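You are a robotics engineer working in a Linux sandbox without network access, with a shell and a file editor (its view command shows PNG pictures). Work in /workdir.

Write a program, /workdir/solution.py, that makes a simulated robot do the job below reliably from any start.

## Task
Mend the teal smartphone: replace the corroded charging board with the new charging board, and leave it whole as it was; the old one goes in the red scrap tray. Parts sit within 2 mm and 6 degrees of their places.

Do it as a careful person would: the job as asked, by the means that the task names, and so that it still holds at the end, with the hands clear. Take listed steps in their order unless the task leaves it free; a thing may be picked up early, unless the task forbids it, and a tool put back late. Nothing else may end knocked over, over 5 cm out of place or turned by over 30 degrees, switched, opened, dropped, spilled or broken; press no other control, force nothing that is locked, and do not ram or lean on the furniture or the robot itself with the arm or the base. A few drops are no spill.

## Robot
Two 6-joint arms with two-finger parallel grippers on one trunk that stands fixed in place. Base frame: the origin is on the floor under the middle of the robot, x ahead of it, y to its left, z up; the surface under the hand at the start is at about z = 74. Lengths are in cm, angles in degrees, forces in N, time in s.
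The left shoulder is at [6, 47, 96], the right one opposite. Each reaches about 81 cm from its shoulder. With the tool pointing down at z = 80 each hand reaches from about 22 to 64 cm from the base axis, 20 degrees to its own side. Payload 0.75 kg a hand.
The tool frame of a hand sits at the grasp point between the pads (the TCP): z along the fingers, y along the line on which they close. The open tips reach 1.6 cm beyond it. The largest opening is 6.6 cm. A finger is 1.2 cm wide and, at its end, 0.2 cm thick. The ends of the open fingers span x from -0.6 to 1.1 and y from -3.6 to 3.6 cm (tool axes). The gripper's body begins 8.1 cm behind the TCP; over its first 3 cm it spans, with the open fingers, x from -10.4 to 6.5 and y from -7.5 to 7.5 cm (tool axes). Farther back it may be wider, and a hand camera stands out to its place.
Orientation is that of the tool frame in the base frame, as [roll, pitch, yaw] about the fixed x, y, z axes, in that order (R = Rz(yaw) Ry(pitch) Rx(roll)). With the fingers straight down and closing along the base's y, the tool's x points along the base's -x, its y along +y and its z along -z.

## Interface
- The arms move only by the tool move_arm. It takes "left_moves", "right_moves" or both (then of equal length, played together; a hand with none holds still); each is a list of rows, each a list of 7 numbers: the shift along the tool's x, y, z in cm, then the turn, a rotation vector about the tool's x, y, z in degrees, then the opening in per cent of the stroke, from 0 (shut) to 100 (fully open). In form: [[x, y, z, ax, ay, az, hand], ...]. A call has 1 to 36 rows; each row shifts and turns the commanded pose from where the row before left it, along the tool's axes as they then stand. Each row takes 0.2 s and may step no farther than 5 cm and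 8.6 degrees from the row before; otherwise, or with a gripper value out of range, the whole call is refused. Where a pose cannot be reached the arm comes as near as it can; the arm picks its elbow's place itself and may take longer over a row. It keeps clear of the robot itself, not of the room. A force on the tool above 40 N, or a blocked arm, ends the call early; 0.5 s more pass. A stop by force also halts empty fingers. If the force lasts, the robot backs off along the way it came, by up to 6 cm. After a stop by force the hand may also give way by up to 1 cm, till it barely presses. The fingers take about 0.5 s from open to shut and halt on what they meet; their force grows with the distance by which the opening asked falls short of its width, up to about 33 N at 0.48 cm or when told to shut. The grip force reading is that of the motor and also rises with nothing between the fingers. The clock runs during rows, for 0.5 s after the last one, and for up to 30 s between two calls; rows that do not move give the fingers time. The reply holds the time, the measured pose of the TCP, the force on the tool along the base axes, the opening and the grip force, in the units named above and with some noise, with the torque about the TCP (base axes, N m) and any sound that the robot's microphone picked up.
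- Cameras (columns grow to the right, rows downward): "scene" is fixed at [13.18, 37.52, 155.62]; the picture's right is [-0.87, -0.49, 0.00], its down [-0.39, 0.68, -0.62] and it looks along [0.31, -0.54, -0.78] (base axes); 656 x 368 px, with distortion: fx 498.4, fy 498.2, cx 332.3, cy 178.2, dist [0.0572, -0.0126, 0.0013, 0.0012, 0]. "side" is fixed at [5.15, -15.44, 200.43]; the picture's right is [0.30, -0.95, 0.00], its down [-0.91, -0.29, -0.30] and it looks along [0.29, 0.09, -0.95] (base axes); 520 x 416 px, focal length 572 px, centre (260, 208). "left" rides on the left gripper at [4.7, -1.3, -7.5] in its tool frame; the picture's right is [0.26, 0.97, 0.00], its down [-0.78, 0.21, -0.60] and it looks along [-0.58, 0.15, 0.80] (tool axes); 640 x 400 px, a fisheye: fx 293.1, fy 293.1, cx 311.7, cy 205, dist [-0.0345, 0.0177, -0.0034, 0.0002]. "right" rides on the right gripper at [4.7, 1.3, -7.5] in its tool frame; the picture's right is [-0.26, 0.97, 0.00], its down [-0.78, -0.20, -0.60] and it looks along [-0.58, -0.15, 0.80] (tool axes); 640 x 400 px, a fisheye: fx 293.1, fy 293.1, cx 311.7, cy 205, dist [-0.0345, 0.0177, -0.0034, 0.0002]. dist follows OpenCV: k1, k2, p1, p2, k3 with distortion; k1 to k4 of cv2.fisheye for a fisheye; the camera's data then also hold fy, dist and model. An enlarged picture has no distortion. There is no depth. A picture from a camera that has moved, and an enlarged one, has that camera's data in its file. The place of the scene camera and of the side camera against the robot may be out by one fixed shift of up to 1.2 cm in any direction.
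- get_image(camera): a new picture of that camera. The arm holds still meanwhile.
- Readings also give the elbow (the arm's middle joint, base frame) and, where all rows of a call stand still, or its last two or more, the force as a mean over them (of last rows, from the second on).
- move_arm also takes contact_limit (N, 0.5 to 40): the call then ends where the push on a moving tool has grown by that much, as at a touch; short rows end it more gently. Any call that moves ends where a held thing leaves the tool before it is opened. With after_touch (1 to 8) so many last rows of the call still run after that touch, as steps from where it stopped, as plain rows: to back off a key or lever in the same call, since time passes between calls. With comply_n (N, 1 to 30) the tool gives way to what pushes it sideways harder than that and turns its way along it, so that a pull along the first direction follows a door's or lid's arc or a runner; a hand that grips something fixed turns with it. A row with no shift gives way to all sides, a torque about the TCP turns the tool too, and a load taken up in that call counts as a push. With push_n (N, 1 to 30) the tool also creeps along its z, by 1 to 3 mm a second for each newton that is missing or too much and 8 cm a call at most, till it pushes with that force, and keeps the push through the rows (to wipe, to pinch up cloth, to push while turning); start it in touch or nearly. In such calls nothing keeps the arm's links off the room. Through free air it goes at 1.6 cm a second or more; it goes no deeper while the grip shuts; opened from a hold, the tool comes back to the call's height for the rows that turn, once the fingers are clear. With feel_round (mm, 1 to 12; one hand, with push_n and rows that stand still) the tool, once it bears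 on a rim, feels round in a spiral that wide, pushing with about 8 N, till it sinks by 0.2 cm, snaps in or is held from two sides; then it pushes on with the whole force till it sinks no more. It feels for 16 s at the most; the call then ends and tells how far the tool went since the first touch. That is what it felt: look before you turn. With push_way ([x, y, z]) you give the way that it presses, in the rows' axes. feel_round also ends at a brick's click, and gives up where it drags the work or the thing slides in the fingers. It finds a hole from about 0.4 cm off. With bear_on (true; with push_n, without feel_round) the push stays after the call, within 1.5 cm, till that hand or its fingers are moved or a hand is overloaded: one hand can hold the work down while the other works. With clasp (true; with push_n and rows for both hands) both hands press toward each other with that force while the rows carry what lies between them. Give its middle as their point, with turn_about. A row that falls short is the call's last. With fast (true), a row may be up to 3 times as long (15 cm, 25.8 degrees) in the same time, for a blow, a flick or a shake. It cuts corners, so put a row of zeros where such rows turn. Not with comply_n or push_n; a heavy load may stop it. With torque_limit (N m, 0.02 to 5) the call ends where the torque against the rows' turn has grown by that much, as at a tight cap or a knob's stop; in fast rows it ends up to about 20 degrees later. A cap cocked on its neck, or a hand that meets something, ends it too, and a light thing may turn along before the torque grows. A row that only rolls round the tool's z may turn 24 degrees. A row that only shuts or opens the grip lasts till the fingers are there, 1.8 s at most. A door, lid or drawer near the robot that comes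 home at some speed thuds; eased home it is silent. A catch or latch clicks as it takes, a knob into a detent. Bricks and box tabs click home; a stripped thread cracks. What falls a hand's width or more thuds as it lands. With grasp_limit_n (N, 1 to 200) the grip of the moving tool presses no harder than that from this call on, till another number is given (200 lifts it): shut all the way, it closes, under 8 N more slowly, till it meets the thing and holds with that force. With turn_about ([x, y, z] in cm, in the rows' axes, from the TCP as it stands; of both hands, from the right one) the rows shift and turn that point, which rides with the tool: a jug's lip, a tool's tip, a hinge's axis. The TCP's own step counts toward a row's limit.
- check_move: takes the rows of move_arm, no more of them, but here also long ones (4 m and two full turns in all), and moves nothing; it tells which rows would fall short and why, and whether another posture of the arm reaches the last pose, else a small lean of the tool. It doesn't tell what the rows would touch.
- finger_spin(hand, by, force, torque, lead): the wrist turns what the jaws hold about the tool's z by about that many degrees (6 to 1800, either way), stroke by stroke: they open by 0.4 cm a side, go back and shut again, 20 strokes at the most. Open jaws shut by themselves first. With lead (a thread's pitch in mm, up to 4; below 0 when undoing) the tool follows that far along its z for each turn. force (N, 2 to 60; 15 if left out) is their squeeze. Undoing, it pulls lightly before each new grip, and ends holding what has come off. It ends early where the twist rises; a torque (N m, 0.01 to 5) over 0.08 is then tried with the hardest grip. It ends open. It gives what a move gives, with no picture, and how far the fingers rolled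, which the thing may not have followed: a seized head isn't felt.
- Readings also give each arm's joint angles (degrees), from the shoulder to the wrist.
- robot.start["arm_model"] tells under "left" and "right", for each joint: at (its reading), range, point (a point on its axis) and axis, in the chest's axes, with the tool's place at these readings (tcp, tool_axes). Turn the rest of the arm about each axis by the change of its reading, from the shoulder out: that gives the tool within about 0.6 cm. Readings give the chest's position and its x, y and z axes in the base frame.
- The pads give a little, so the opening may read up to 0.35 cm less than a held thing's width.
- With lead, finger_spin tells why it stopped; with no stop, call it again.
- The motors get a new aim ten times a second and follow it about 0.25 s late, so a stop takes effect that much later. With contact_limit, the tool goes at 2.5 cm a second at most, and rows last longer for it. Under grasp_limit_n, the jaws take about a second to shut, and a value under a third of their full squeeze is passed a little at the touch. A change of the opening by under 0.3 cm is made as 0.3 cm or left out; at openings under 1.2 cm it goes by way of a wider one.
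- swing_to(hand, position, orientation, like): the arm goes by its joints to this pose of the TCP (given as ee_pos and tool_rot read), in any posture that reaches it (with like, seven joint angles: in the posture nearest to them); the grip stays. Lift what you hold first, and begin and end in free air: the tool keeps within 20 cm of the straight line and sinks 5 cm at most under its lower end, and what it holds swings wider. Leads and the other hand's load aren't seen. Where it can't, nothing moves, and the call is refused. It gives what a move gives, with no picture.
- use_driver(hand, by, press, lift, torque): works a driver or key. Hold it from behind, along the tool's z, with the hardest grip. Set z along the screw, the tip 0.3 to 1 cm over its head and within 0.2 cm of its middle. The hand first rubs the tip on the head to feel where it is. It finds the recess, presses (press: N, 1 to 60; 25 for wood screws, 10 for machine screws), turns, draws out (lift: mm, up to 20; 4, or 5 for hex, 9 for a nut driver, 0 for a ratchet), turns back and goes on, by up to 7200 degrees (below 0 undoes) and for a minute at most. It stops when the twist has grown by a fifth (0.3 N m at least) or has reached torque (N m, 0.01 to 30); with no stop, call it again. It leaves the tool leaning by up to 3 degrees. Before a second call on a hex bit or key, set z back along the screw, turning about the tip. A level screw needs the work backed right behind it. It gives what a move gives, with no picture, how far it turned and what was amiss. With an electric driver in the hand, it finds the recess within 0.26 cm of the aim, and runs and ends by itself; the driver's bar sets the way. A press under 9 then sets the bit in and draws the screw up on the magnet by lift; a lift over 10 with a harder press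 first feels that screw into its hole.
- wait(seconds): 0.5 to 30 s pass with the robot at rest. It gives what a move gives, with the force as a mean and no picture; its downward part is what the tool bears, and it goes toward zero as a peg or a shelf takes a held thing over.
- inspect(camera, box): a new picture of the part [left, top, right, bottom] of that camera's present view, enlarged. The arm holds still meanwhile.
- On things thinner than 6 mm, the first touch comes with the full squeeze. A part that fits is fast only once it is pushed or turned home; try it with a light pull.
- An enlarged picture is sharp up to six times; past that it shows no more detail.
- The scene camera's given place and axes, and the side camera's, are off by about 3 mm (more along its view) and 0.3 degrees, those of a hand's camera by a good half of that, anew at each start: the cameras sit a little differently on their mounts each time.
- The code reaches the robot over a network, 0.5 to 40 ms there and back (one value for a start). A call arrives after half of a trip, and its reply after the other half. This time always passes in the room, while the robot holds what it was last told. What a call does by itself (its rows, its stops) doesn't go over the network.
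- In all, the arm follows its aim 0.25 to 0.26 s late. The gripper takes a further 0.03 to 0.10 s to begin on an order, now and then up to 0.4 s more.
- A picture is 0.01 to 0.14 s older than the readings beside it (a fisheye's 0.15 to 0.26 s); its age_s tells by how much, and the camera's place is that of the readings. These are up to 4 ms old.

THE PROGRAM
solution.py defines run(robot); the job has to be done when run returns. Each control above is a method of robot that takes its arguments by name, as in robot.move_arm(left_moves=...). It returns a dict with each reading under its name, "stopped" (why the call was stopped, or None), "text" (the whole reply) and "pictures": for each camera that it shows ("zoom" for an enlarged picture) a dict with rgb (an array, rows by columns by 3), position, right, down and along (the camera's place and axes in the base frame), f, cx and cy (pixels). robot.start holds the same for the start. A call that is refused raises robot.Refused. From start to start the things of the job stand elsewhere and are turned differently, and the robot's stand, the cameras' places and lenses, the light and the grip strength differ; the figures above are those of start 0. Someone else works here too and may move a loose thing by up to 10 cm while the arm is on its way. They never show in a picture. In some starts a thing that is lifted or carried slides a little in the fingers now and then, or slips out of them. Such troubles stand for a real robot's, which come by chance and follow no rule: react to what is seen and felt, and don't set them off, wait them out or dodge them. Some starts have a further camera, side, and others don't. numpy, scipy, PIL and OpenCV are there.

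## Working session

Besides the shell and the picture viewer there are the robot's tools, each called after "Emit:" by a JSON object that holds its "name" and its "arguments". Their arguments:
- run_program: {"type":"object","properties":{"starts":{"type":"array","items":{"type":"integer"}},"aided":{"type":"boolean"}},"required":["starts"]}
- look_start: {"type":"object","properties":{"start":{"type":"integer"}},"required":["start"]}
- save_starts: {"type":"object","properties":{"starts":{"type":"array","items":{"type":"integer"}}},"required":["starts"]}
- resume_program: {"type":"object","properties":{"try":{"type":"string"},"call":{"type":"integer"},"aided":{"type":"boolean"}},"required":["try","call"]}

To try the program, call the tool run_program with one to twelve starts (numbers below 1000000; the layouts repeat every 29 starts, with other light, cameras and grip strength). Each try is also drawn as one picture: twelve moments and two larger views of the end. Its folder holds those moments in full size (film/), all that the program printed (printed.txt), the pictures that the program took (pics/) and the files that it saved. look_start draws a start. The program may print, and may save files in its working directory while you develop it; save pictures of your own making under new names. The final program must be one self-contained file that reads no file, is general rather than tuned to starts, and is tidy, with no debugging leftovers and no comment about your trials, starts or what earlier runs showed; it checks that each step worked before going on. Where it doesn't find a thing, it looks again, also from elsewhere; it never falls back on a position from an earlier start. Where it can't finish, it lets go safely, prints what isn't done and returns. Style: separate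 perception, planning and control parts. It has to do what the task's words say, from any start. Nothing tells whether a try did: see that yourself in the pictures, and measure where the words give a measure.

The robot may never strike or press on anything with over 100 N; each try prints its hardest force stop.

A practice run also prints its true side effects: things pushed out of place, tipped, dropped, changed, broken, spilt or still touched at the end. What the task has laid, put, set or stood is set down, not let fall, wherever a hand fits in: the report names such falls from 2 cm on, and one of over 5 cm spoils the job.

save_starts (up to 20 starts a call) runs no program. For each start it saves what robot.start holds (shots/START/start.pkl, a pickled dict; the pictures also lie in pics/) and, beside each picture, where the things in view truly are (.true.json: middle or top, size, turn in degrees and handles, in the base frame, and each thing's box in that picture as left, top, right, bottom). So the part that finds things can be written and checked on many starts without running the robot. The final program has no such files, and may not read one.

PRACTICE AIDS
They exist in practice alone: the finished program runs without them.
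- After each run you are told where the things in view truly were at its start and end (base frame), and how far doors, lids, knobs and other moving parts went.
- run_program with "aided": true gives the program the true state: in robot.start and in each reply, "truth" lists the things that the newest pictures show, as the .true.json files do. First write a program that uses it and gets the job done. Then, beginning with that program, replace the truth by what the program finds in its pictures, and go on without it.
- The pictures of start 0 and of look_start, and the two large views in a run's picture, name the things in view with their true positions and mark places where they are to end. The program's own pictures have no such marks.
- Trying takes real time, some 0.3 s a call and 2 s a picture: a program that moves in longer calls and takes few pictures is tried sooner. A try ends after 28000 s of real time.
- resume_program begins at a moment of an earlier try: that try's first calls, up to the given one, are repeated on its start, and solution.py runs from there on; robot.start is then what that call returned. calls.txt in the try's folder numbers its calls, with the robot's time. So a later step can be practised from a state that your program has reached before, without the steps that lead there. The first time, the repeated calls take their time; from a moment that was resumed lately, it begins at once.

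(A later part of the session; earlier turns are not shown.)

View /workdir/view/a.png

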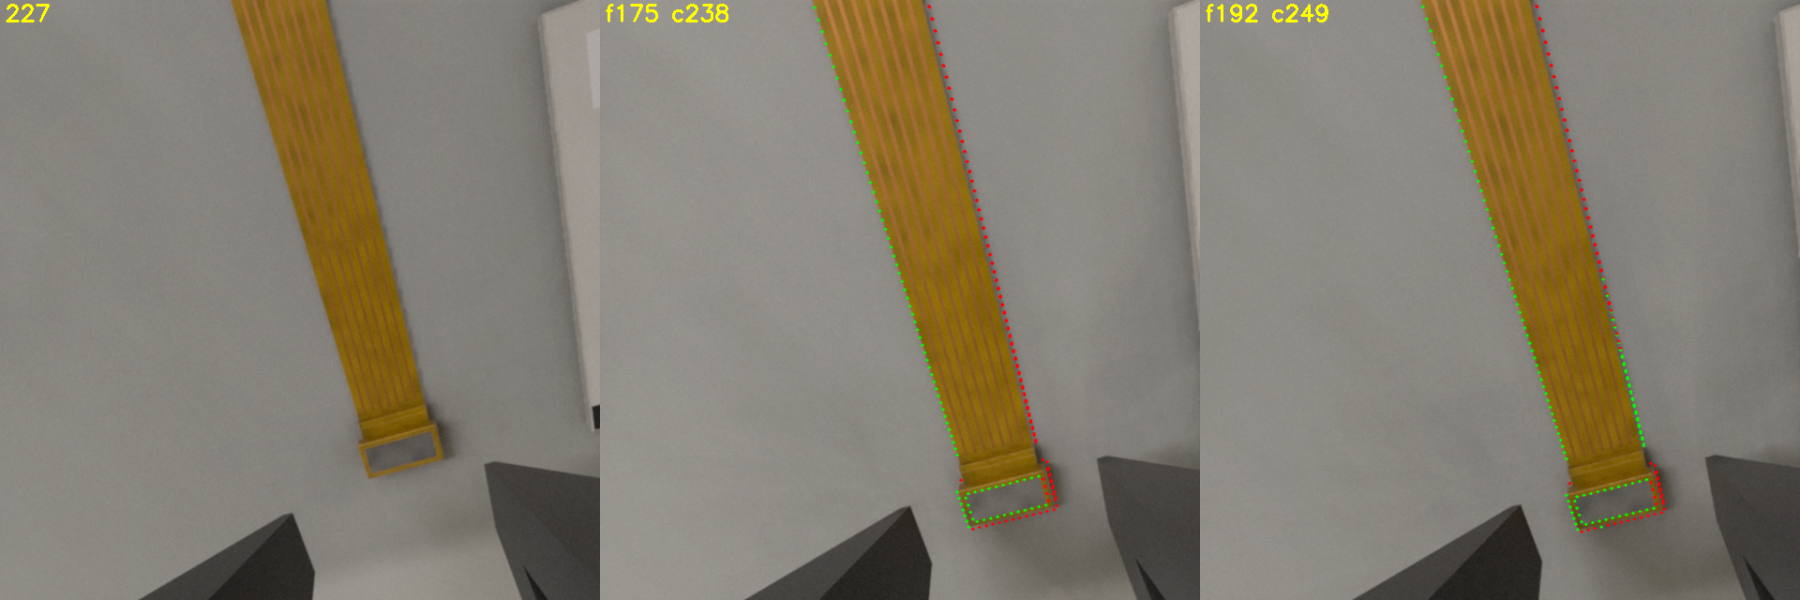

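```bash
cd /workdir && wc -l src/*.py && cat src/k_handling.py
```

```text
    73 src/a_base.py
    92 src/b_solid.py
    60 src/c_models.py
   374 src/d_vision.py
    61 src/f_kin.py
    89 src/g_arm.py
   170 src/h_hand.py
   224 src/i_bench.py
   243 src/j_plan.py
   384 src/k_handling.py
   211 src/l_repair.py
    16 src/z_run.py
  1997 total
class Handling:
    """Looking for things, and taking, setting down, seating and pressing one part."""

    def __init__(self, robot):
        self.robot, self.bench, self.space = robot, Bench(), FreeSpace()
        self.arms, self.hands, self.active = [Arm(robot, side) for side in ("right", "left")], [], None

    # ---- getting about

    def cruise(self, part=None):
        """The height of the finger tips at which they, and a part that may swing in them, pass over everything."""
        top = max(apply(thing.pose, thing.corners())[:, 2].max() for thing in self.bench.known() if thing is not part)
        if part and part.hand:
            corners = apply(part.pose, part.corners()) - part.hand.tip[:3, 3]
            swing = 0.15 * np.linalg.norm(corners[:, :2], axis=1).max()
            return max(top + 0.9, min(top + 0.9 + swing, BENCH + 4.6)) - corners[:, 2].min()
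        return top + 1.5

    def retire(self, hand):
        """Take an empty hand up and to its own side, out of the other's way."""
        if self.bench.held_by(hand) is None:
            hand.rise(max(0.0, 8 - hand.tip[2, 3]), pace=2.0)
            hand.arm.stand_aside()

    def use(self, hand):
        if self.active not in (None, hand):
            self.retire(self.active)
        self.active = hand
        if not hand.oriented:
            self.orient(hand)

    # ---- looking

    def orient(self, hand):
        """Find how a hand's camera sits and, where it can, the holder; gives the views that showed the holder."""
        bench, views = self.bench, []
        hand.arm.opening = 100.0
        body = Body([solid for thing in [bench.holder, *bench.phone()] for solid in thing.body.solids])
        shoulder = apply(hand.base, hand.arm.chain.shoulder)
        heading = np.degrees(np.arctan2(-shoulder[1], -shoulder[0]))
        for back, height, yaw in ((5, 14, 0), (15, 9, 0), (12, 14, heading), (18, 7, heading), (8, 18, -heading / 2)):
            hand.travel(vantage(hand, turn([0, 0, yaw]) @ [-back, 0, 0], height, attitude(yaw)), height)
            if hand.clarity < 0.86:
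                hand.calibrate()
            view = hand.look()
            for place in likely_places(view, body, 0.0, np.zeros(2), 8, count=2, yaws=range(-12, 13, 4)):
                hand.correct(place)
                view.pose = hand.camera
                if bench.anchor(hand, view, 1.2):
                    views.append(view)
                    break
                hand.correct(inverse(place))
                view.pose = hand.camera
            if views and hand.clarity >= 0.86:
                break
        hand.oriented = True
        return views

    def search(self, thing, near):
        """Look for a thing from one place after another, and more closely at what may be it."""
        bench, thing.lost, thing.seated = self.bench, True, False
        load = bench.held_by(self.active)
        hands = [self.active] + [hand for hand in self.hands if hand is not self.active and not load]
        height, lean = (self.cruise(load), load.lean) if load else (7.0, 0)
        stances = [(0, lean), (90, lean), (-90, lean)] + ([] if load else [(0, -25)])
        best = 0.42, None
        for hand, tip, middle in lookouts(hands, self.space, near, height, stances):
            self.use(hand)
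            hand.arm.opening = 0.0 if load else 100.0
            hand.travel(tip, min(height, 6))
            view = hand.look()
            if np.linalg.norm(tip[:2, 3]) < 14:
                bench.anchor(hand, view, 0.7)
            spots = []
            for score, place in bench.identify(hand, view, thing, bench.guesses(view, thing, middle, 15)):
                spot = apply(place, thing.body.middle)
                if score > 0.15 and best[0] < 0.62 and len(spots) < 3 and all(np.linalg.norm(spot - old) > 1 for old in spots):
                    spots.append(spot)
                    closer = hand.look(apply(place, thing.corners(1.0)))
                    best = best_of([best] + [bench.rate(hand, closer, thing, guess)
                                             for guess in [place, *bench.guesses(closer, thing, spot, 1.5)]])
                    log("search", thing.name, tip, score, spot, best[0], best[1])  # DEV
            if best[0] >= 0.62:
                break
        if best[1] is None:
            raise Trouble(f"the {thing.name} is not to be seen")
        thing.place, thing.lost = best[1], False
        truth()  # DEV

    def phone_view(self, hand, point=None):
        """A picture of the part of the phone round a point or the fingers, by which the hand's pose is corrected."""
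        middle = np.clip(hand.tip[:3, 3] if point is None else point, [-4, -1, 0.5], [2, 1, 0.5])
        view = hand.look([middle + (x, y, 0) for x in (-4.2, 4.2) for y in (-4.6, 4.6)])
        if not self.bench.anchor(hand, view, 0.3 if hand.tip[2, 3] < 2.5 else 0.7):
            raise Trouble("the holder is not to be seen")
        return view

    def watch(self, hand, part, reach):
        """Look at a part under the fingers; it may be off by reach."""
        bench = self.bench
        if part.over_holder:
            view = self.phone_view(hand)
            found = part.seated and part.presses or bench.measure(hand, view, part, 0.4 * reach, 5 * reach, 0.1 * reach, 1.5 * reach)
            found = found or part.seated or reach < 0.5
        else:
            view = hand.look(apply(part.place, part.corners(reach + 0.2)))
            found = bench.measure(hand, view, part, reach, 10 * reach, 0.4 * reach, 1.5 * reach, close_up=True)
            log("resembles", part.name, bench.resembles(hand, view, part))  # DEV
            found = found and (reach < 0.5 or bench.resembles(hand, view, part) > 0.25)
        if not found:
            part.lost = True
            raise Trouble(f"the {part.name} is not where it was")

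    def spot_is_clear(self, hand, part, place):
        """Look, from beside it, whether the bench is still bare where a held part is to go."""
        outline = footprint(part, place, 0.2)
        tip = place @ inverse(part.in_hand)
        tip[2, 3] = self.cruise(part)
        hand.travel(sidelong(hand, part, tip, outline, self.space), tip[2, 3])
        points, marked = marks_on_bench(hand.look(), sum(self.bench.surroundings(hand), []), outline.mean(0), 9)
        inside = Delaunay(outline).find_simplex(points[:, :2]) >= 0
        log("spot check", part.name, int(inside.sum()), int((marked & inside).sum()), int(marked.sum()))  # DEV
        if (marked & inside).sum() < 8:
            return True
        self.space.block(points[marked])
        return False

    # ---- handling one part

    def pick(self, part, hand, grip, lean, play):
        self.use(hand)
        part.grip, part.lean = grip, lean
        hand.arm.opening = min(100.0, 100 * (grip.width + play) / STROKE)
        clear = part.body.high[2] - grip.point[2] + 0.4
        hand.travel(raised(part.place @ part.hold, clear + 2.2), self.cruise())
        self.watch(hand, part, 1.0)
        hand.go(raised(part.place @ part.hold, clear + 0.2), pace=1.0)
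        for _ in range(2):
            self.approach(hand, part, clear, 0.15)
            if np.abs(self.grip_error(hand, part)[:2]).max() < 0.13:
                break
        grip.misses += 1
        if part.over_holder:
            self.reach_in(hand, part)
        else:
            self.stand_by(hand, part, play)
        hand.grip(0, part.squeeze)
        log("grip", lean, part.grips.index(grip), play, self.grip_error(hand, part), hand)  # DEV
        if not self.grips(hand, part):
            self.adjust_grip(hand, part)
            raise Trouble(f"the fingers did not close on the {part.name}")
        for other in part.grips:
            other.misses = 0
        taken = step_of(inverse(part.place @ part.hold) @ hand.tip) * [1, 0, 1, 0, 1, 0]
        part.hand, part.in_hand, part.seated = hand, inverse(part.hold @ nudge(taken)), False
        start = hand.tip
        for height, pace in ((0.45, 0.15), (1.0, 0.2), (2.0, 0.35), (3.0, 0.5), (4.0, 0.5)):
            hand.go(raised(start, height), pace, learn=0.0)
            log("lift", height, hand.tip[:3, 3] - start[:3, 3])  # DEV
            if hand.tip[2, 3] - start[2, 3] > 0.6:
                return self.check_grip(part)
        raise Trouble(f"the {part.name} does not come loose")

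    def drag(self, part):
        """Slide a part over the bench, under the shut finger tips, to where it can be gripped."""
        hand, tip, shift = drag_plan(self.bench, self.space, part, self.hands)
        on_part = inverse(part.place) @ tip
        self.use(hand)
        hand.arm.opening = 100.0
        hand.travel(raised(tip, 2.0), self.cruise())
        self.bench.measure(hand, hand.look(apply(part.place, part.corners(1.2))), part, 1.0, 10, 0.1, 1.0)
        hand.grip(0)
        hand.settle(raised(part.place @ on_part, 0.4), [(0, 0, 0)], 0.2, 0.2)
        hand.touch()
        log("drag", part.name, shift, hand)  # DEV
        hand.slide(shift)
        log("dragged", hand)  # DEV
        hand.rise(1.5, pace=0.3)
        part.move(pose(shift))
        for grip in part.grips:
            grip.misses = 0
        self.search(part, part.middle)

    def grips(self, hand, part):
        return abs(hand.arm.gap - (part.grip.width - 0.1)) < 0.2

    def check_grip(self, part):
        if not self.grips(part.hand, part):
            raise Trouble(f"the {part.name} slipped out of the fingers")

    def adjust_grip(self, hand, part):
        """After a grip that closed on something else, aim a little higher; after one that missed, a little lower."""
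        if part.seated:
            part.grip.point[2] += 0.05 * np.sign(hand.arm.gap - part.grip.width)
        hand.grip(max(part.grip.width, hand.arm.gap) + 0.5)

    def grip_error(self, hand, part):
        """How far the finger tips are from their place on a part: along them, across them and downward."""
        level = inverse(part.grip.hold(0))
        return (level @ inverse(part.place) @ hand.tip - level @ part.hold)[:3, 3]

    def approach(self, hand, part, height, upright):
        points = [(0, sign * part.grip.width / 2, 0) for sign in (-1, 1)]
        hand.settle(raised(part.place @ part.hold, height), points, 0.12, upright, tries=3)
        self.watch(hand, part, 0.3)
        log("pick", part.name, height, self.grip_error(hand, part), hand)  # DEV

    def reach_in(self, hand, part):
        """Bring the open fingers to a part in the phone, by sight."""
        for _ in range(4):
            self.approach(hand, part, 0.0, 0.06)
            if (np.abs(self.grip_error(hand, part)) < [0.2, 0.2, 0.08]).all():
                break
        hand.relax()

    def stand_by(self, hand, part, play):
        """Stand the open fingers down on either side of a part, which tells just how low it lies."""
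        def above_sole(height):
            return raised(part.place @ part.hold, part.sole - part.grip.point[2] + height)

        for attempt in range(4):
            if attempt:
                hand.rise(0.4, pace=0.2)
            hand.settle(above_sole(0.3), [(0, 0, 0)], min(0.15, play / 6), 0.2, 3)
            hand.touch()
            sole = apply(part.place, [*part.grip.point[:2], part.sole])
            rise = hand.lowest - sole[2]
            log("touch", rise, hand)  # DEV
            if rise > 0.3:
                hand.rise(0.5, pace=0.2)
                break
            if rise > -0.3:
                sight = sole - hand.camera[:3, 3]
                part.move(pose(sight * rise / sight[2]))
            if part.step or rise <= -0.3:
                hand.settle(above_sole(part.step), [(0, 0, 0)], 0.2, 0.08)
            else:
                hand.ease()
            view = hand.look(apply(part.place, part.corners(0.7)))
            if not any(self.bench.measure(hand, view, part, reach, 10 * reach, 0.01, 0.5) for reach in (0.3, 0.8)):
                hand.rise(1.2, pace=0.3, rest=2)
                self.watch(hand, part, 1.0)
                if attempt < 2:
                    continue
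                break
            log("eased", hand.lowest - sole[2] - rise, self.grip_error(hand, part), hand)  # DEV
            if (np.abs(self.grip_error(hand, part)[:2]) < np.array([0.25, 0.45]) + 0.05 * attempt).all():
                return
        raise Trouble(f"the fingers do not come down beside the {part.name}")

    def let_go(self, hand, part, play):
        part.place, part.hand = part.pose, None
        hand.grip(part.grip.width + play)

    def tip_for(self, part, place, tilt=0.0):
        """The pose of the finger tips that puts a held part at a pose, or stands it there on its edge by a tilt."""
        tip = place @ inverse(part.in_hand) @ pose(rotation=turn([0, -tilt, 0]))
        level, tilted = (apply(where, part.corners())[:, 2].min() for where in (place, tip @ part.in_hand))
        return raised(tip, level - tilted)

    def set_down(self, part, place, slack, tilt=0.0):
        """Set a held part down at a pose; False if it meets something higher above that than the slack."""
        hand, tip = part.hand, self.tip_for(part, place, tilt)
        hand.travel(raised(tip, 1.2), self.cruise(part))
        self.check_grip(part)
        hand.step(raised(tip, 0.25), learn=0.0)
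        hand.touch()
        rise = hand.tip[2, 3] - tip[2, 3]
        log("set", part.name, rise, hand)  # DEV
        if rise > slack:
            hand.rise(1.5, pace=0.4)
            return False
        hand.correct(pose([0, 0, min(rise, 0.5)]))
        hand.ease()
        self.let_go(hand, part, 1.2)
        part.place = pose((part.middle - apply(place, part.body.middle)) * [1, 1, 0]) @ place
        hand.rise(0.8, pace=0.3)
        hand.rise(2.4, rest=2)
        self.watch(hand, part, 0.7)
        log("lies", part.name, part.middle, yaw_of(part.place), tilt_of(part.place))  # DEV
        return True

    def misfit(self, part):
        """How far the lower corners of a part are beside their seat in the phone at most, and above it on the whole."""
        errors = apply(inverse(self.bench.frame.place) @ part.pose, part.base()) - part.base()
        log("   misfit", errors.mean(0))  # DEV
        return np.array([np.linalg.norm(errors[:, :2], axis=1).max(), errors[:, 2].mean()])

    def check_slide(self, part):
        """See from close up whether a narrow part has slid along the fingers, which a wider picture does not tell."""
        hand, before = part.hand, part.in_hand
        if not part.wide:
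            self.bench.measure(hand, hand.look(apply(part.pose, part.corners(0.7))), part, 0.5, 5, 0.3, 1.0, close_up=True)
            slide = (apply(part.in_hand, part.body.middle) - apply(before, part.body.middle))[2]
            log("slide", slide)  # DEV
            if abs(slide) < 0.15:
                part.in_hand = before

    def find_in_fingers(self, part, view, reaches):
        """Correct the pose of a held part by a view; it may have slid in the fingers or swung round them."""
        hand, before = part.hand, part.in_hand
        for reach, swing in [(reach, 0) for reach in reaches] + [(1.0, swing) for swing in (7, -7, 14, -14)]:
            part.in_hand = pose(rotation=turn([0, swing, 0])) @ before
            if self.bench.measure(hand, view, part, reach, 10 * reach, 0.1 * reach, 3 * reach):
                return
        part.in_hand = before
        raise Trouble(f"the {part.name} is not to be seen in the fingers")

    def seat(self, part):
        """Line a held part up just above its seat, and let it go."""
        bench, hand = self.bench, part.hand
        above = bench.frame.place @ inverse(part.in_hand)
        above[2, 3] = self.cruise(part)
        hand.travel(above, above[2, 3])
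        self.check_slide(part)
        for attempt in range(15):
            self.check_grip(part)
            self.find_in_fingers(part, self.phone_view(hand), (0.4, 1.0) if attempt == 0 else (0.2, 0.5, 1.0))
            log("seat", part.name, step_of(inverse(part.hold) @ inverse(part.in_hand)))  # DEV
            if (self.misfit(part) < [0.06 + 0.004 * attempt, part.hover + 0.12]).all():
                hand.relax()
                if (self.misfit(part) < [0.09 + 0.004 * attempt, part.hover + 0.2]).all():
                    self.let_go(hand, part, part.play)
                    return hand.rise(0.6, pace=0.2)
            points, goal = apply(part.in_hand, part.base()), raised(bench.frame.place, part.hover) @ inverse(part.in_hand)
            if attempt % 5:
                hand.settle(goal, points, 0.05, 0.1, tries=5)
            else:
                hand.arm.offset[0] = 0.0
                hand.settle(raised(goal, 0.4), points, 0.15, 0.1, tries=2)
        raise Trouble(f"the {part.name} cannot be lined up with its seat")

    def locate(self, hand, part):
        """Find from two sides just how a part lies on the phone or the holder; False if it is not to be seen there."""
        bench, sights, views = self.bench, [], []
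        guess = part.place  # DEV
        hand.arm.opening = 100.0
        for tip in side_views(hand, part.middle):
            hand.travel(tip, 2.6)
            view = self.phone_view(hand, part.middle)
            if any(bench.measure(hand, view, part, reach, 12 * reach, 0.3 * reach, 6 * reach) for reach in (0.4, 1.2)):
                sights.append((view.pose[:3, 3], part.middle))
                views.append((view, bench.surroundings(hand, [part])))
            log("side", yaw_of(tip), len(sights), part.middle - apply(guess, part.body.middle), yaw_of(part.place), tilt_of(part.place))  # DEV
            if len(sights) == 2:
                part.move(pose(meeting_point(sights) - part.middle))
                level = part.place
                for view, surroundings in views:
                    pivot = part.place @ pose(part.body.middle)
                    part.move(fit(view, [(part.body, part.place)], *surroundings, pivot, [0.01, 0.01, 0.01, 6, 6, 3], 0.22).motion)
                if tilt_of(part.place) < (7 if part.presses else 3):
                    part.place = pose(part.middle, yaw=yaw_of(level)) @ pose(-part.body.middle)
                return True
        return False

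    def is_seated(self, hand, part, slack):
        """Draw the hand back and look whether a part lies in its seat, or loose on its catch, within the slack."""
        hand.rise(max(0.0, 2.6 - hand.tip[2, 3]))
        part.place, part.seated = self.bench.frame.place.copy(), False
        part.lost = not self.locate(hand, part)
        log("check", part.name, not part.lost, tilt_of(part.place))  # DEV
        part.seated = not part.lost and (self.misfit(part) < [slack + 0.08, slack + 0.25 * bool(part.presses)]).all()
        truth()  # DEV
        if part.seated:
            part.place = self.bench.frame.place.copy()
        return part.seated

    def press(self, hand, part, point):
        """Push on a point of a part with the shut finger tips, till it snaps home."""
        top = self.bench.frame.place @ pose(point)
        lean = easiest_lean(hand, lambda lean: [top @ pose(rotation=attitude(0, lean))])[0]
        slant = np.sin(np.radians(lean))
        spot = top @ pose([0.3 * np.sign(slant), 0, 0.5 * abs(slant)], attitude(0, lean))
        hand.arm.opening, snaps = 0.0, hand.arm.snaps
        hand.travel(raised(spot, 1.5), self.cruise())
        hand.grip(0)
        self.phone_view(hand)
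        hand.settle(raised(spot, 0.5), [(0, 0, 0)], 0.1, 0.15)
        hand.touch()
        log("press", lean, hand.tip[:3, 3] - spot[:3, 3], hand)  # DEV
        if hand.arm.snaps <= snaps:
            hand.bear(32)
        log("pressed", hand.tip[:3, 3] - spot[:3, 3])  # DEV
        hand.rise(0.8, pace=0.3)
```

```bash
cd /workdir && cat src/l_repair.py src/z_run.py src/h_hand.py
```

```text
TRIES = 5


class Repair(Handling):
    """The steps of the job.  Each goes on from the state that it finds, so it can be tried again."""

    failures = 0

    def steps(self):
        bench = self.bench
        return ([("look over the bench", self.survey, ())]
                + [(f"take out the {part.name}", self.take_out, (part,)) for part in bench.stack[::-1]]
                + [("put the corroded board in the scrap tray", self.scrap, (bench.old,))]
                + [(f"fit the {part.name}", self.install, (part,)) for part in [bench.new, *bench.stack]])

    def survey(self):
        bench = self.bench
        for arm in self.arms:
            arm.stand_aside()
        holder, views = find_holder({name: self.robot.get_image(camera=name)["pictures"][name]
                                     for name in self.robot.start["pictures"]})
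        self.hands = sorted((Hand(arm, holder) for arm in self.arms), key=lambda hand: hand.distance(np.zeros(3)))
        main = self.active = self.hands[0]
        close_views = self.orient(main)
        if not close_views:
            raise Trouble(f"the {main.side} hand's camera does not find the holder")
        for view in close_views + views:
            self.space.add(view)
        for thing, lift in ((bench.tray, 0.0), (bench.new, PEDESTAL)):
            score, place = best_of(entry for view in close_views + views for entry in
                                   bench.identify(main, view, thing, likely_places(view, thing.body, lift, np.zeros(2), 26)))
            log("survey", thing.name, score, place)  # DEV
            thing.place = place if score > 0.35 else None
            if score < 0.55:
                self.search(thing, thing.middle if score > 0.35 else np.zeros(2))
        bench.pad.place = bench.new.place.copy()
        self.hands.sort(key=lambda hand: hand.distance(np.zeros(3)) + 0.15 * hand.distance(bench.new.middle))
        self.reserve_spots()

    def reserve_spots(self):
        bench, main, grip = self.bench, self.hands[0], self.bench.new.grips[0]
        if lean_for(main, grip, [bench.new.place])[1] > 1.5 or tray_plan(bench.tray, bench.old, self.hands)[0] is not main:
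            self.reserve(bench.new, [(hand, grip.hold(15)) for hand in self.hands])
        for part in sorted(bench.stack, key=lambda part: -np.prod((part.body.high - part.body.low)[:2])):
            self.reserve(part, [(main, part.grip.hold(lean_for(main, part.grip, [part.place])[0]))])

    def reserve(self, part, reachers):
        """Set a place on the bench aside for a part, if there is one that the (hand, hold) pairs reach."""
        self.space.spots.pop(part, None)
        for margin in (0.5, 0.1):
            place = self.space.find(part, self.bench.known(), reachers, np.array([-10.0, 0.0]), margin)
            if place is not None:
                self.space.spots[part] = place
                log("spot", part.name, apply(place, part.body.middle), yaw_of(place), len(reachers))  # DEV
                return place
        return None

    def spot_for(self, part, reachers):
        """A place on the bench for a part, if need be one set aside for another part or seen to be taken before."""
        for relent in (lambda: None, self.space.spots.clear, lambda: self.space.blocked.fill(0)):
            relent()
            if self.reserve(part, reachers) is not None:
                return self.space.spots[part]
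        raise Trouble(f"there is no room on the bench for the {part.name}")

    def park(self, part, others=()):
        """Set a held part down on the bare bench, where its own hand and the other (hand, hold) pairs reach it."""
        hand, reachers = part.hand, [(part.hand, part.hold), *others]
        place = self.space.spots.get(part)
        for attempt in range(6):
            if attempt or place is None or any(one.stretch(place @ hold) > REACH + 1 for one, hold in reachers):
                place = self.spot_for(part, reachers)
            if self.spot_is_clear(hand, part, place):
                if self.set_down(part, place, 0.55 + 0.15 * attempt):
                    return
                self.space.block(grid_over(footprint(part, place, 0)))
        raise Trouble(f"no bare place is to be found for the {part.name}")

    def find(self, part):
        """Make sure where a part is that was lost, or that could not be taken from the holder."""
        if part.lost:
            self.search(part, part.middle)
        elif part.hand or not part.grip.misses:
            return
        if part.over_holder and not (part.seated and part.presses):
            hand = min(self.hands, key=lambda hand: hand.distance(part.middle) + 3 * (hand is not self.active))
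            self.use(hand)
            self.locate(hand, part)
            part.seated = part.seated and (self.misfit(part) < [0.18, 0.15]).all()

    def take(self, part, takers, goals):
        """Pick a part up; if it lies awkwardly on the bench, slide it free first."""
        cost, plan = grip_plan(self.bench, part, self.hands, takers, goals)
        if cost > 18 and apply(part.place, part.base())[:, 2].min() < BENCH + 0.3:
            self.drag(part)
            cost, plan = grip_plan(self.bench, part, self.hands, takers, goals)
        if plan is None:
            raise Trouble(f"the {part.name} lies out of reach")
        self.pick(part, *plan)

    def bring(self, part, takers, goals):
        """Get a part into one of the hands that can take it to these poses, if need be by way of the bench."""
        grip = part.grips[0]
        for _ in range(3):
            if not part.hand:
                self.take(part, takers, goals)
            if part.hand in takers and part.grip is grip and all(part.hand.stretch(goal @ part.hold) < REACH + 2 for goal in goals):
                return
            hand = min(takers, key=lambda hand: lean_for(hand, grip, goals)[1] + (hand is not self.hands[0]))
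            self.park(part, [(hand, grip.hold(max(15, lean_for(hand, grip, goals)[0])))])
        raise Trouble(f"neither hand can bring the {part.name} to its place")

    def take_out(self, part):
        self.find(part)
        if not part.hand and part.over_holder:
            self.take(part, self.hands, [])
        if part.hand:
            self.park(part)

    def scrap(self, part):
        bench, tray = self.bench, self.bench.tray
        if tray.lost:
            self.search(tray, tray.middle)
        self.find(part)
        if not part.hand and (np.abs(apply(inverse(tray.place) @ part.place, part.base())[:, :2]) < TRAY.high[:2]).all():
            return
        hand, place, lean = tray_plan(tray, part, self.hands)
        if bench.new in self.space.spots:
            self.space.spots[part] = self.space.spots[bench.new]
        self.bring(part, [hand], [])
        self.space.spots.pop(part, None)
        tip = self.tip_for(part, place, lean - part.lean)
        tip[2, 3] = self.cruise(part)
        hand.travel(tip, tip[2, 3])
        view = hand.look(apply(tray.place, tray.corners(1.0)))
        if not bench.measure(hand, view, tray, 1.5, 8, 0.3, 1.0) or bench.resembles(hand, view, tray) < 0.3:
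            tray.lost = True
            raise Trouble("the scrap tray is not where it was")
        tray.place = pose([*tray.place[:2, 3], 0], yaw=yaw_of(tray.place))
        _, place, lean = tray_plan(tray, part, [hand])
        if not self.set_down(part, place, 0.55 + 0.2 * self.failures, lean - part.lean):
            raise Trouble("the corroded board does not come down on the tray's floor")

    def install(self, part):
        if part.hand:
            self.park(part)
        self.find(part)
        self.bring(part, self.hands, [self.bench.frame.place])
        self.space.spots.pop(part, None)
        hand, snaps = part.hand, part.hand.arm.snaps
        self.seat(part)
        if not self.is_seated(hand, part, 0.095 + 0.02 * self.failures):
            raise Trouble(f"the {part.name} did not drop into its seat")
        for point in 2 * list(part.presses):
            if hand.arm.snaps <= snaps:
                self.press(hand, part, point)
        if part.presses and hand.arm.snaps <= snaps:
            part.seated = False
            raise Trouble(f"the {part.name} did not snap home")

    # ---- when a step goes wrong

    def attempt(self, step, *arguments):
        for self.failures in range(TRIES):
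            try:
                if self.failures:
                    self.recover()
                return step(*arguments)
            except Trouble as trouble:
                log("TROUBLE", trouble)  # DEV
                if self.failures == TRIES - 1:
                    raise

    def recover(self):
        """Bring the working hand to a safe height, and note whether it has lost what it held."""
        hand = self.active
        if hand is None:
            return
        part = self.bench.held_by(hand)
        if part and not self.grips(hand, part):
            part.place, part.hand, part.lost = part.pose, None, True
            part = None
        hand.arm.stopped, hand.arm.offset = None, np.zeros(6)
        if not part and hand.arm.gap > 0.3 and hand.arm.opening == 0:
            hand.grip(hand.arm.gap + 0.8)
        hand.rise(max(0.0, self.cruise(part) - hand.tip[2, 3]), pace=0.4)

    def finish(self):
        """Set down what is still held, and take the hands clear."""
        if self.active is None:
            return
        for action in (self.recover, self.unload, lambda: self.retire(self.active)):
            try:
                action()
            except (Trouble, self.robot.Refused) as trouble:
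                print(f"While letting go: {trouble}.")

    def unload(self):
        """Park a held part, or else lower it where it was taken from till it rests there."""
        hand = self.active
        part = self.bench.held_by(hand)
        if part is None:
            return
        try:
            self.park(part)
        except Trouble:
            self.recover()
            if part.hand:
                hand.travel(raised(self.tip_for(part, part.place), 0.8), self.cruise(part))
                hand.touch()
                self.let_go(hand, part, part.play)


def run(robot):
    repair = Repair(robot)
    steps = repair.steps()
    try:
        while steps:
            _, step, arguments = steps[0]
            repair.attempt(step, *arguments)
            steps.pop(0)
    except (Trouble, robot.Refused) as trouble:
        print(f"Stopped: {trouble}.")
        print("Not done: " + "; ".join(name for name, _, _ in steps) + ".")
    else:
        print("The new charging board is in, the phone is closed, and the old board lies in the scrap tray.")
    repair.finish()
TIP = pose([0.4, 0, 1.59])
STROKE = 6.6
OPEN_FINGERS = [(FINGERS[sign], pose([0, sign * STROKE / 2, 0])) for sign in (-1, 1)]
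SINK, BEAR = np.array([0, 1, 0, 0, 0, 0]), np.array([0, 1, 0.35, 0, 0, 0])


def attitude(yaw=0.0, lean=0.0):
    """Fingers down and closing across the given heading, with their tips leaning toward it."""
    return turn([0, 0, yaw]) @ turn([0, -lean, 0]) @ np.diag([-1.0, 1.0, -1.0])


def raised(place, height):
    return pose([0, 0, height]) @ place


class Hand:
    """An arm with its fingers and its camera.  It is steered by the pose of its finger tips in the holder's frame."""

    def __init__(self, arm, holder):
        self.robot, self.side, self.arm = arm.robot, arm.side, arm
        self.lens = View(arm.robot.start["pictures"][arm.side])
        self.mount, self.base = inverse(arm.chain.tool) @ self.lens.pose, inverse(holder)
        self.shift, self.skew = np.zeros(3), np.eye(3)
        self.oriented, self.clarity, self.squeeze = False, 0.55, 200

    @property
    def tip(self):
        read = self.base @ self.arm.tool @ TIP
        return pose(read[:3, 3] + self.shift, self.skew @ read[:3, :3])

    @property
    def camera(self):
        return self.tip @ inverse(TIP) @ self.mount

    @property
    def lowest(self):
        """The height of the lower corner of the finger tips."""
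        return self.tip[2, 3] - 0.5 * abs(self.tip[2, 0])

    def fingers(self):
        return [(FINGERS[sign], self.tip @ inverse(TIP) @ pose([0, sign * self.arm.gap / 2, 0])) for sign in (-1, 1)]

    def tool_for(self, tip):
        return inverse(self.base) @ pose(tip[:3, 3] - self.shift, self.skew.T @ tip[:3, :3]) @ inverse(TIP)

    def correct(self, motion):
        """Take into account that the fixed things appear moved by this much."""
        true, tip = inverse(motion) @ self.tip, self.tip
        self.shift = self.shift + true[:3, 3] - tip[:3, 3]
        self.skew = turn(turn_of(true[:3, :3] @ tip[:3, :3].T @ self.skew))

    def distance(self, point):
        """How far a point is from the shoulder, on the level."""
        return np.linalg.norm((point - apply(self.base, self.arm.chain.shoulder))[:2])

    def stretch(self, tip):
        """How far the arm has to reach for a pose; infinite if it would meet the trunk or a joint's end."""
        chain, tool = self.arm.chain, self.tool_for(tip)
        stretch = chain.stretch(tool)
        if stretch > 60 or chain.room(tool) < 0:
            return stretch if stretch > 60 else np.inf
        joints = chain.posture(tool)
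        return stretch if ((joints > chain.range[:, 0] + 4) & (joints < chain.range[:, 1] - 4)).all() else np.inf

    def look(self, points=None, least=110):
        """A picture, enlarged so that it holds these points if any are given."""
        self.arm.note(self.robot.wait(seconds=0.5))
        if points is None:
            view = View(self.robot.get_image(camera=self.side)["pictures"][self.side])
        else:
            view = enlarge(self.robot, self.side, self.lens, apply(inverse(self.camera), points), least)
        view.pose = self.camera
        return view

    def calibrate(self):
        """Find how the camera sits on the hand from a picture of the open fingers, if that is the clearest so far."""
        view = self.look(np.concatenate([apply(place, body.corners[:4]) for body, place in self.fingers()]), 280)
        result = fit(view, self.fingers(), [], [], self.tip, [0.4, 0.4, 0.4, 0.2, 0.2, 0.2], reach=0.6)
        log("calibrate", result.support, step_of(inverse(self.tip) @ result.motion @ self.tip)[:3])  # DEV
        if result.support > self.clarity:
            self.mount, self.clarity = inverse(result.motion @ self.tip @ inverse(TIP)) @ self.camera, result.support

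    def check(self):
        if self.arm.stopped:
            raise Trouble(f"the {self.side} arm stopped: {self.arm.stopped}")

    def grip(self, opening, squeeze=200):
        self.arm.opening = float(np.clip(100 * opening / STROKE, 0, 100))
        self.arm.send([], rest=2, **({} if squeeze == self.squeeze else {"grasp_limit_n": squeeze}))
        self.squeeze = squeeze

    def go(self, tip, pace=3.0, **options):
        self.arm.follow(self.arm.line(self.tool_for(tip), pace), **options)
        self.check()

    def rise(self, height, pace=1.0, **options):
        self.go(raised(self.tip, height), pace, **{"learn": 0.0, **options})

    def travel(self, tip, floor):
        """Go to a pose in free air, no lower than the floor on the way, and come to rest for a picture."""
        far, pace = np.linalg.norm((tip - self.tip)[:2, 3]) > 1.5, 3.0 if self.arm.opening else 2.0
        if far and self.tip[2, 3] < floor - 0.4:
            self.rise(floor - self.tip[2, 3])
        if far and tip[2, 3] < floor - 0.3:
            self.go(raised(tip, floor - tip[2, 3]), pace)
            self.go(tip, pace=1.0, rest=1)
        else:
            self.go(tip, pace, rest=2)

    def step(self, tip, point=(0, 0, 0), **options):
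        """One small move that puts a point, given in the frame of the tips, where it is at this pose."""
        joints = self.arm.near(self.tool_for(tip), apply(TIP, point))
        self.arm.follow([(joints + self.arm.joints) / 2, joints], **options)
        self.check()

    def touch(self):
        """Sink till something bears the hand.  Only the shoulder is moved, so the tips do not slide once in touch."""
        arm = self.arm
        for _ in range(5):
            joints, level = arm.joints, self.tip[2, 3]
            drop_per_degree = -arm.chain.forward(joints)[1][2] @ SINK
            arm.follow([joints + angle * SINK for angle in (0.33, 0.66, 1.0)], learn=0.0)
            self.check()
            if (arm.joints - joints) @ SINK < 0.4 or level - self.tip[2, 3] < 0.3 * drop_per_degree:
                return
        raise Trouble(f"the {self.side} hand feels nothing under it")

    def slide(self, shift):
        """Move along what the hand rests on, bearing on it with a few newtons."""
        path = self.arm.line(self.tool_for(pose(shift) @ self.tip), 0.5)
        self.arm.follow([joints + 0.8 * SINK for joints in path], rest=1, learn=0.0)
        self.check()

    def ease(self):
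        """Take the weight off what the hand rests on, so that the fingers can slide on it."""
        arm, level = self.arm, self.tip[2, 3]
        for share in (0.4, 0.0):
            arm.send([arm.joints + arm.lead(arm.joints, -share * SINK)], rest=1)
            self.check()
            if self.tip[2, 3] < level + 0.1:
                return
            self.touch()

    def relax(self):
        """Let no joint pull hard, so that the hand neither creeps nor springs while the fingers move."""
        arm = self.arm
        arm.offset[0] = 0.0
        pull = arm.chain.solve(arm.aim, arm.joints) - arm.joints - arm.lead(arm.joints, 0.0)
        arm.send([arm.joints + arm.lead(arm.joints, 0.4 * np.clip(pull / arm.BAND, -1, 1))])
        self.check()

    def bear(self, force):
        """Push ever harder on what the hand rests on, till it snaps or the force is reached."""
        arm, snaps = self.arm, self.arm.snaps
        start = arm.joints + arm.lead(arm.joints, SINK)
        for angle in np.arange(1.5, 6.0, 0.6):
            arm.send([start + angle * BEAR], rest=2)
            log("bear", angle, self)  # DEV
            if arm.stopped or arm.snaps > snaps or arm.force[2] > force:
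                break

    def settle(self, tip, points, across, upright, tries=4):
        """Step toward a pose till the readings put these points within the given distances of their goals."""
        for _ in range(tries):
            self.step(tip, np.mean(points, 0), rest=1)
            errors = apply(self.tip, points) - apply(tip, points)
            if np.linalg.norm(errors[:, :2], axis=1).max() < across and abs(errors[:, 2].mean()) < upright:
                break
```

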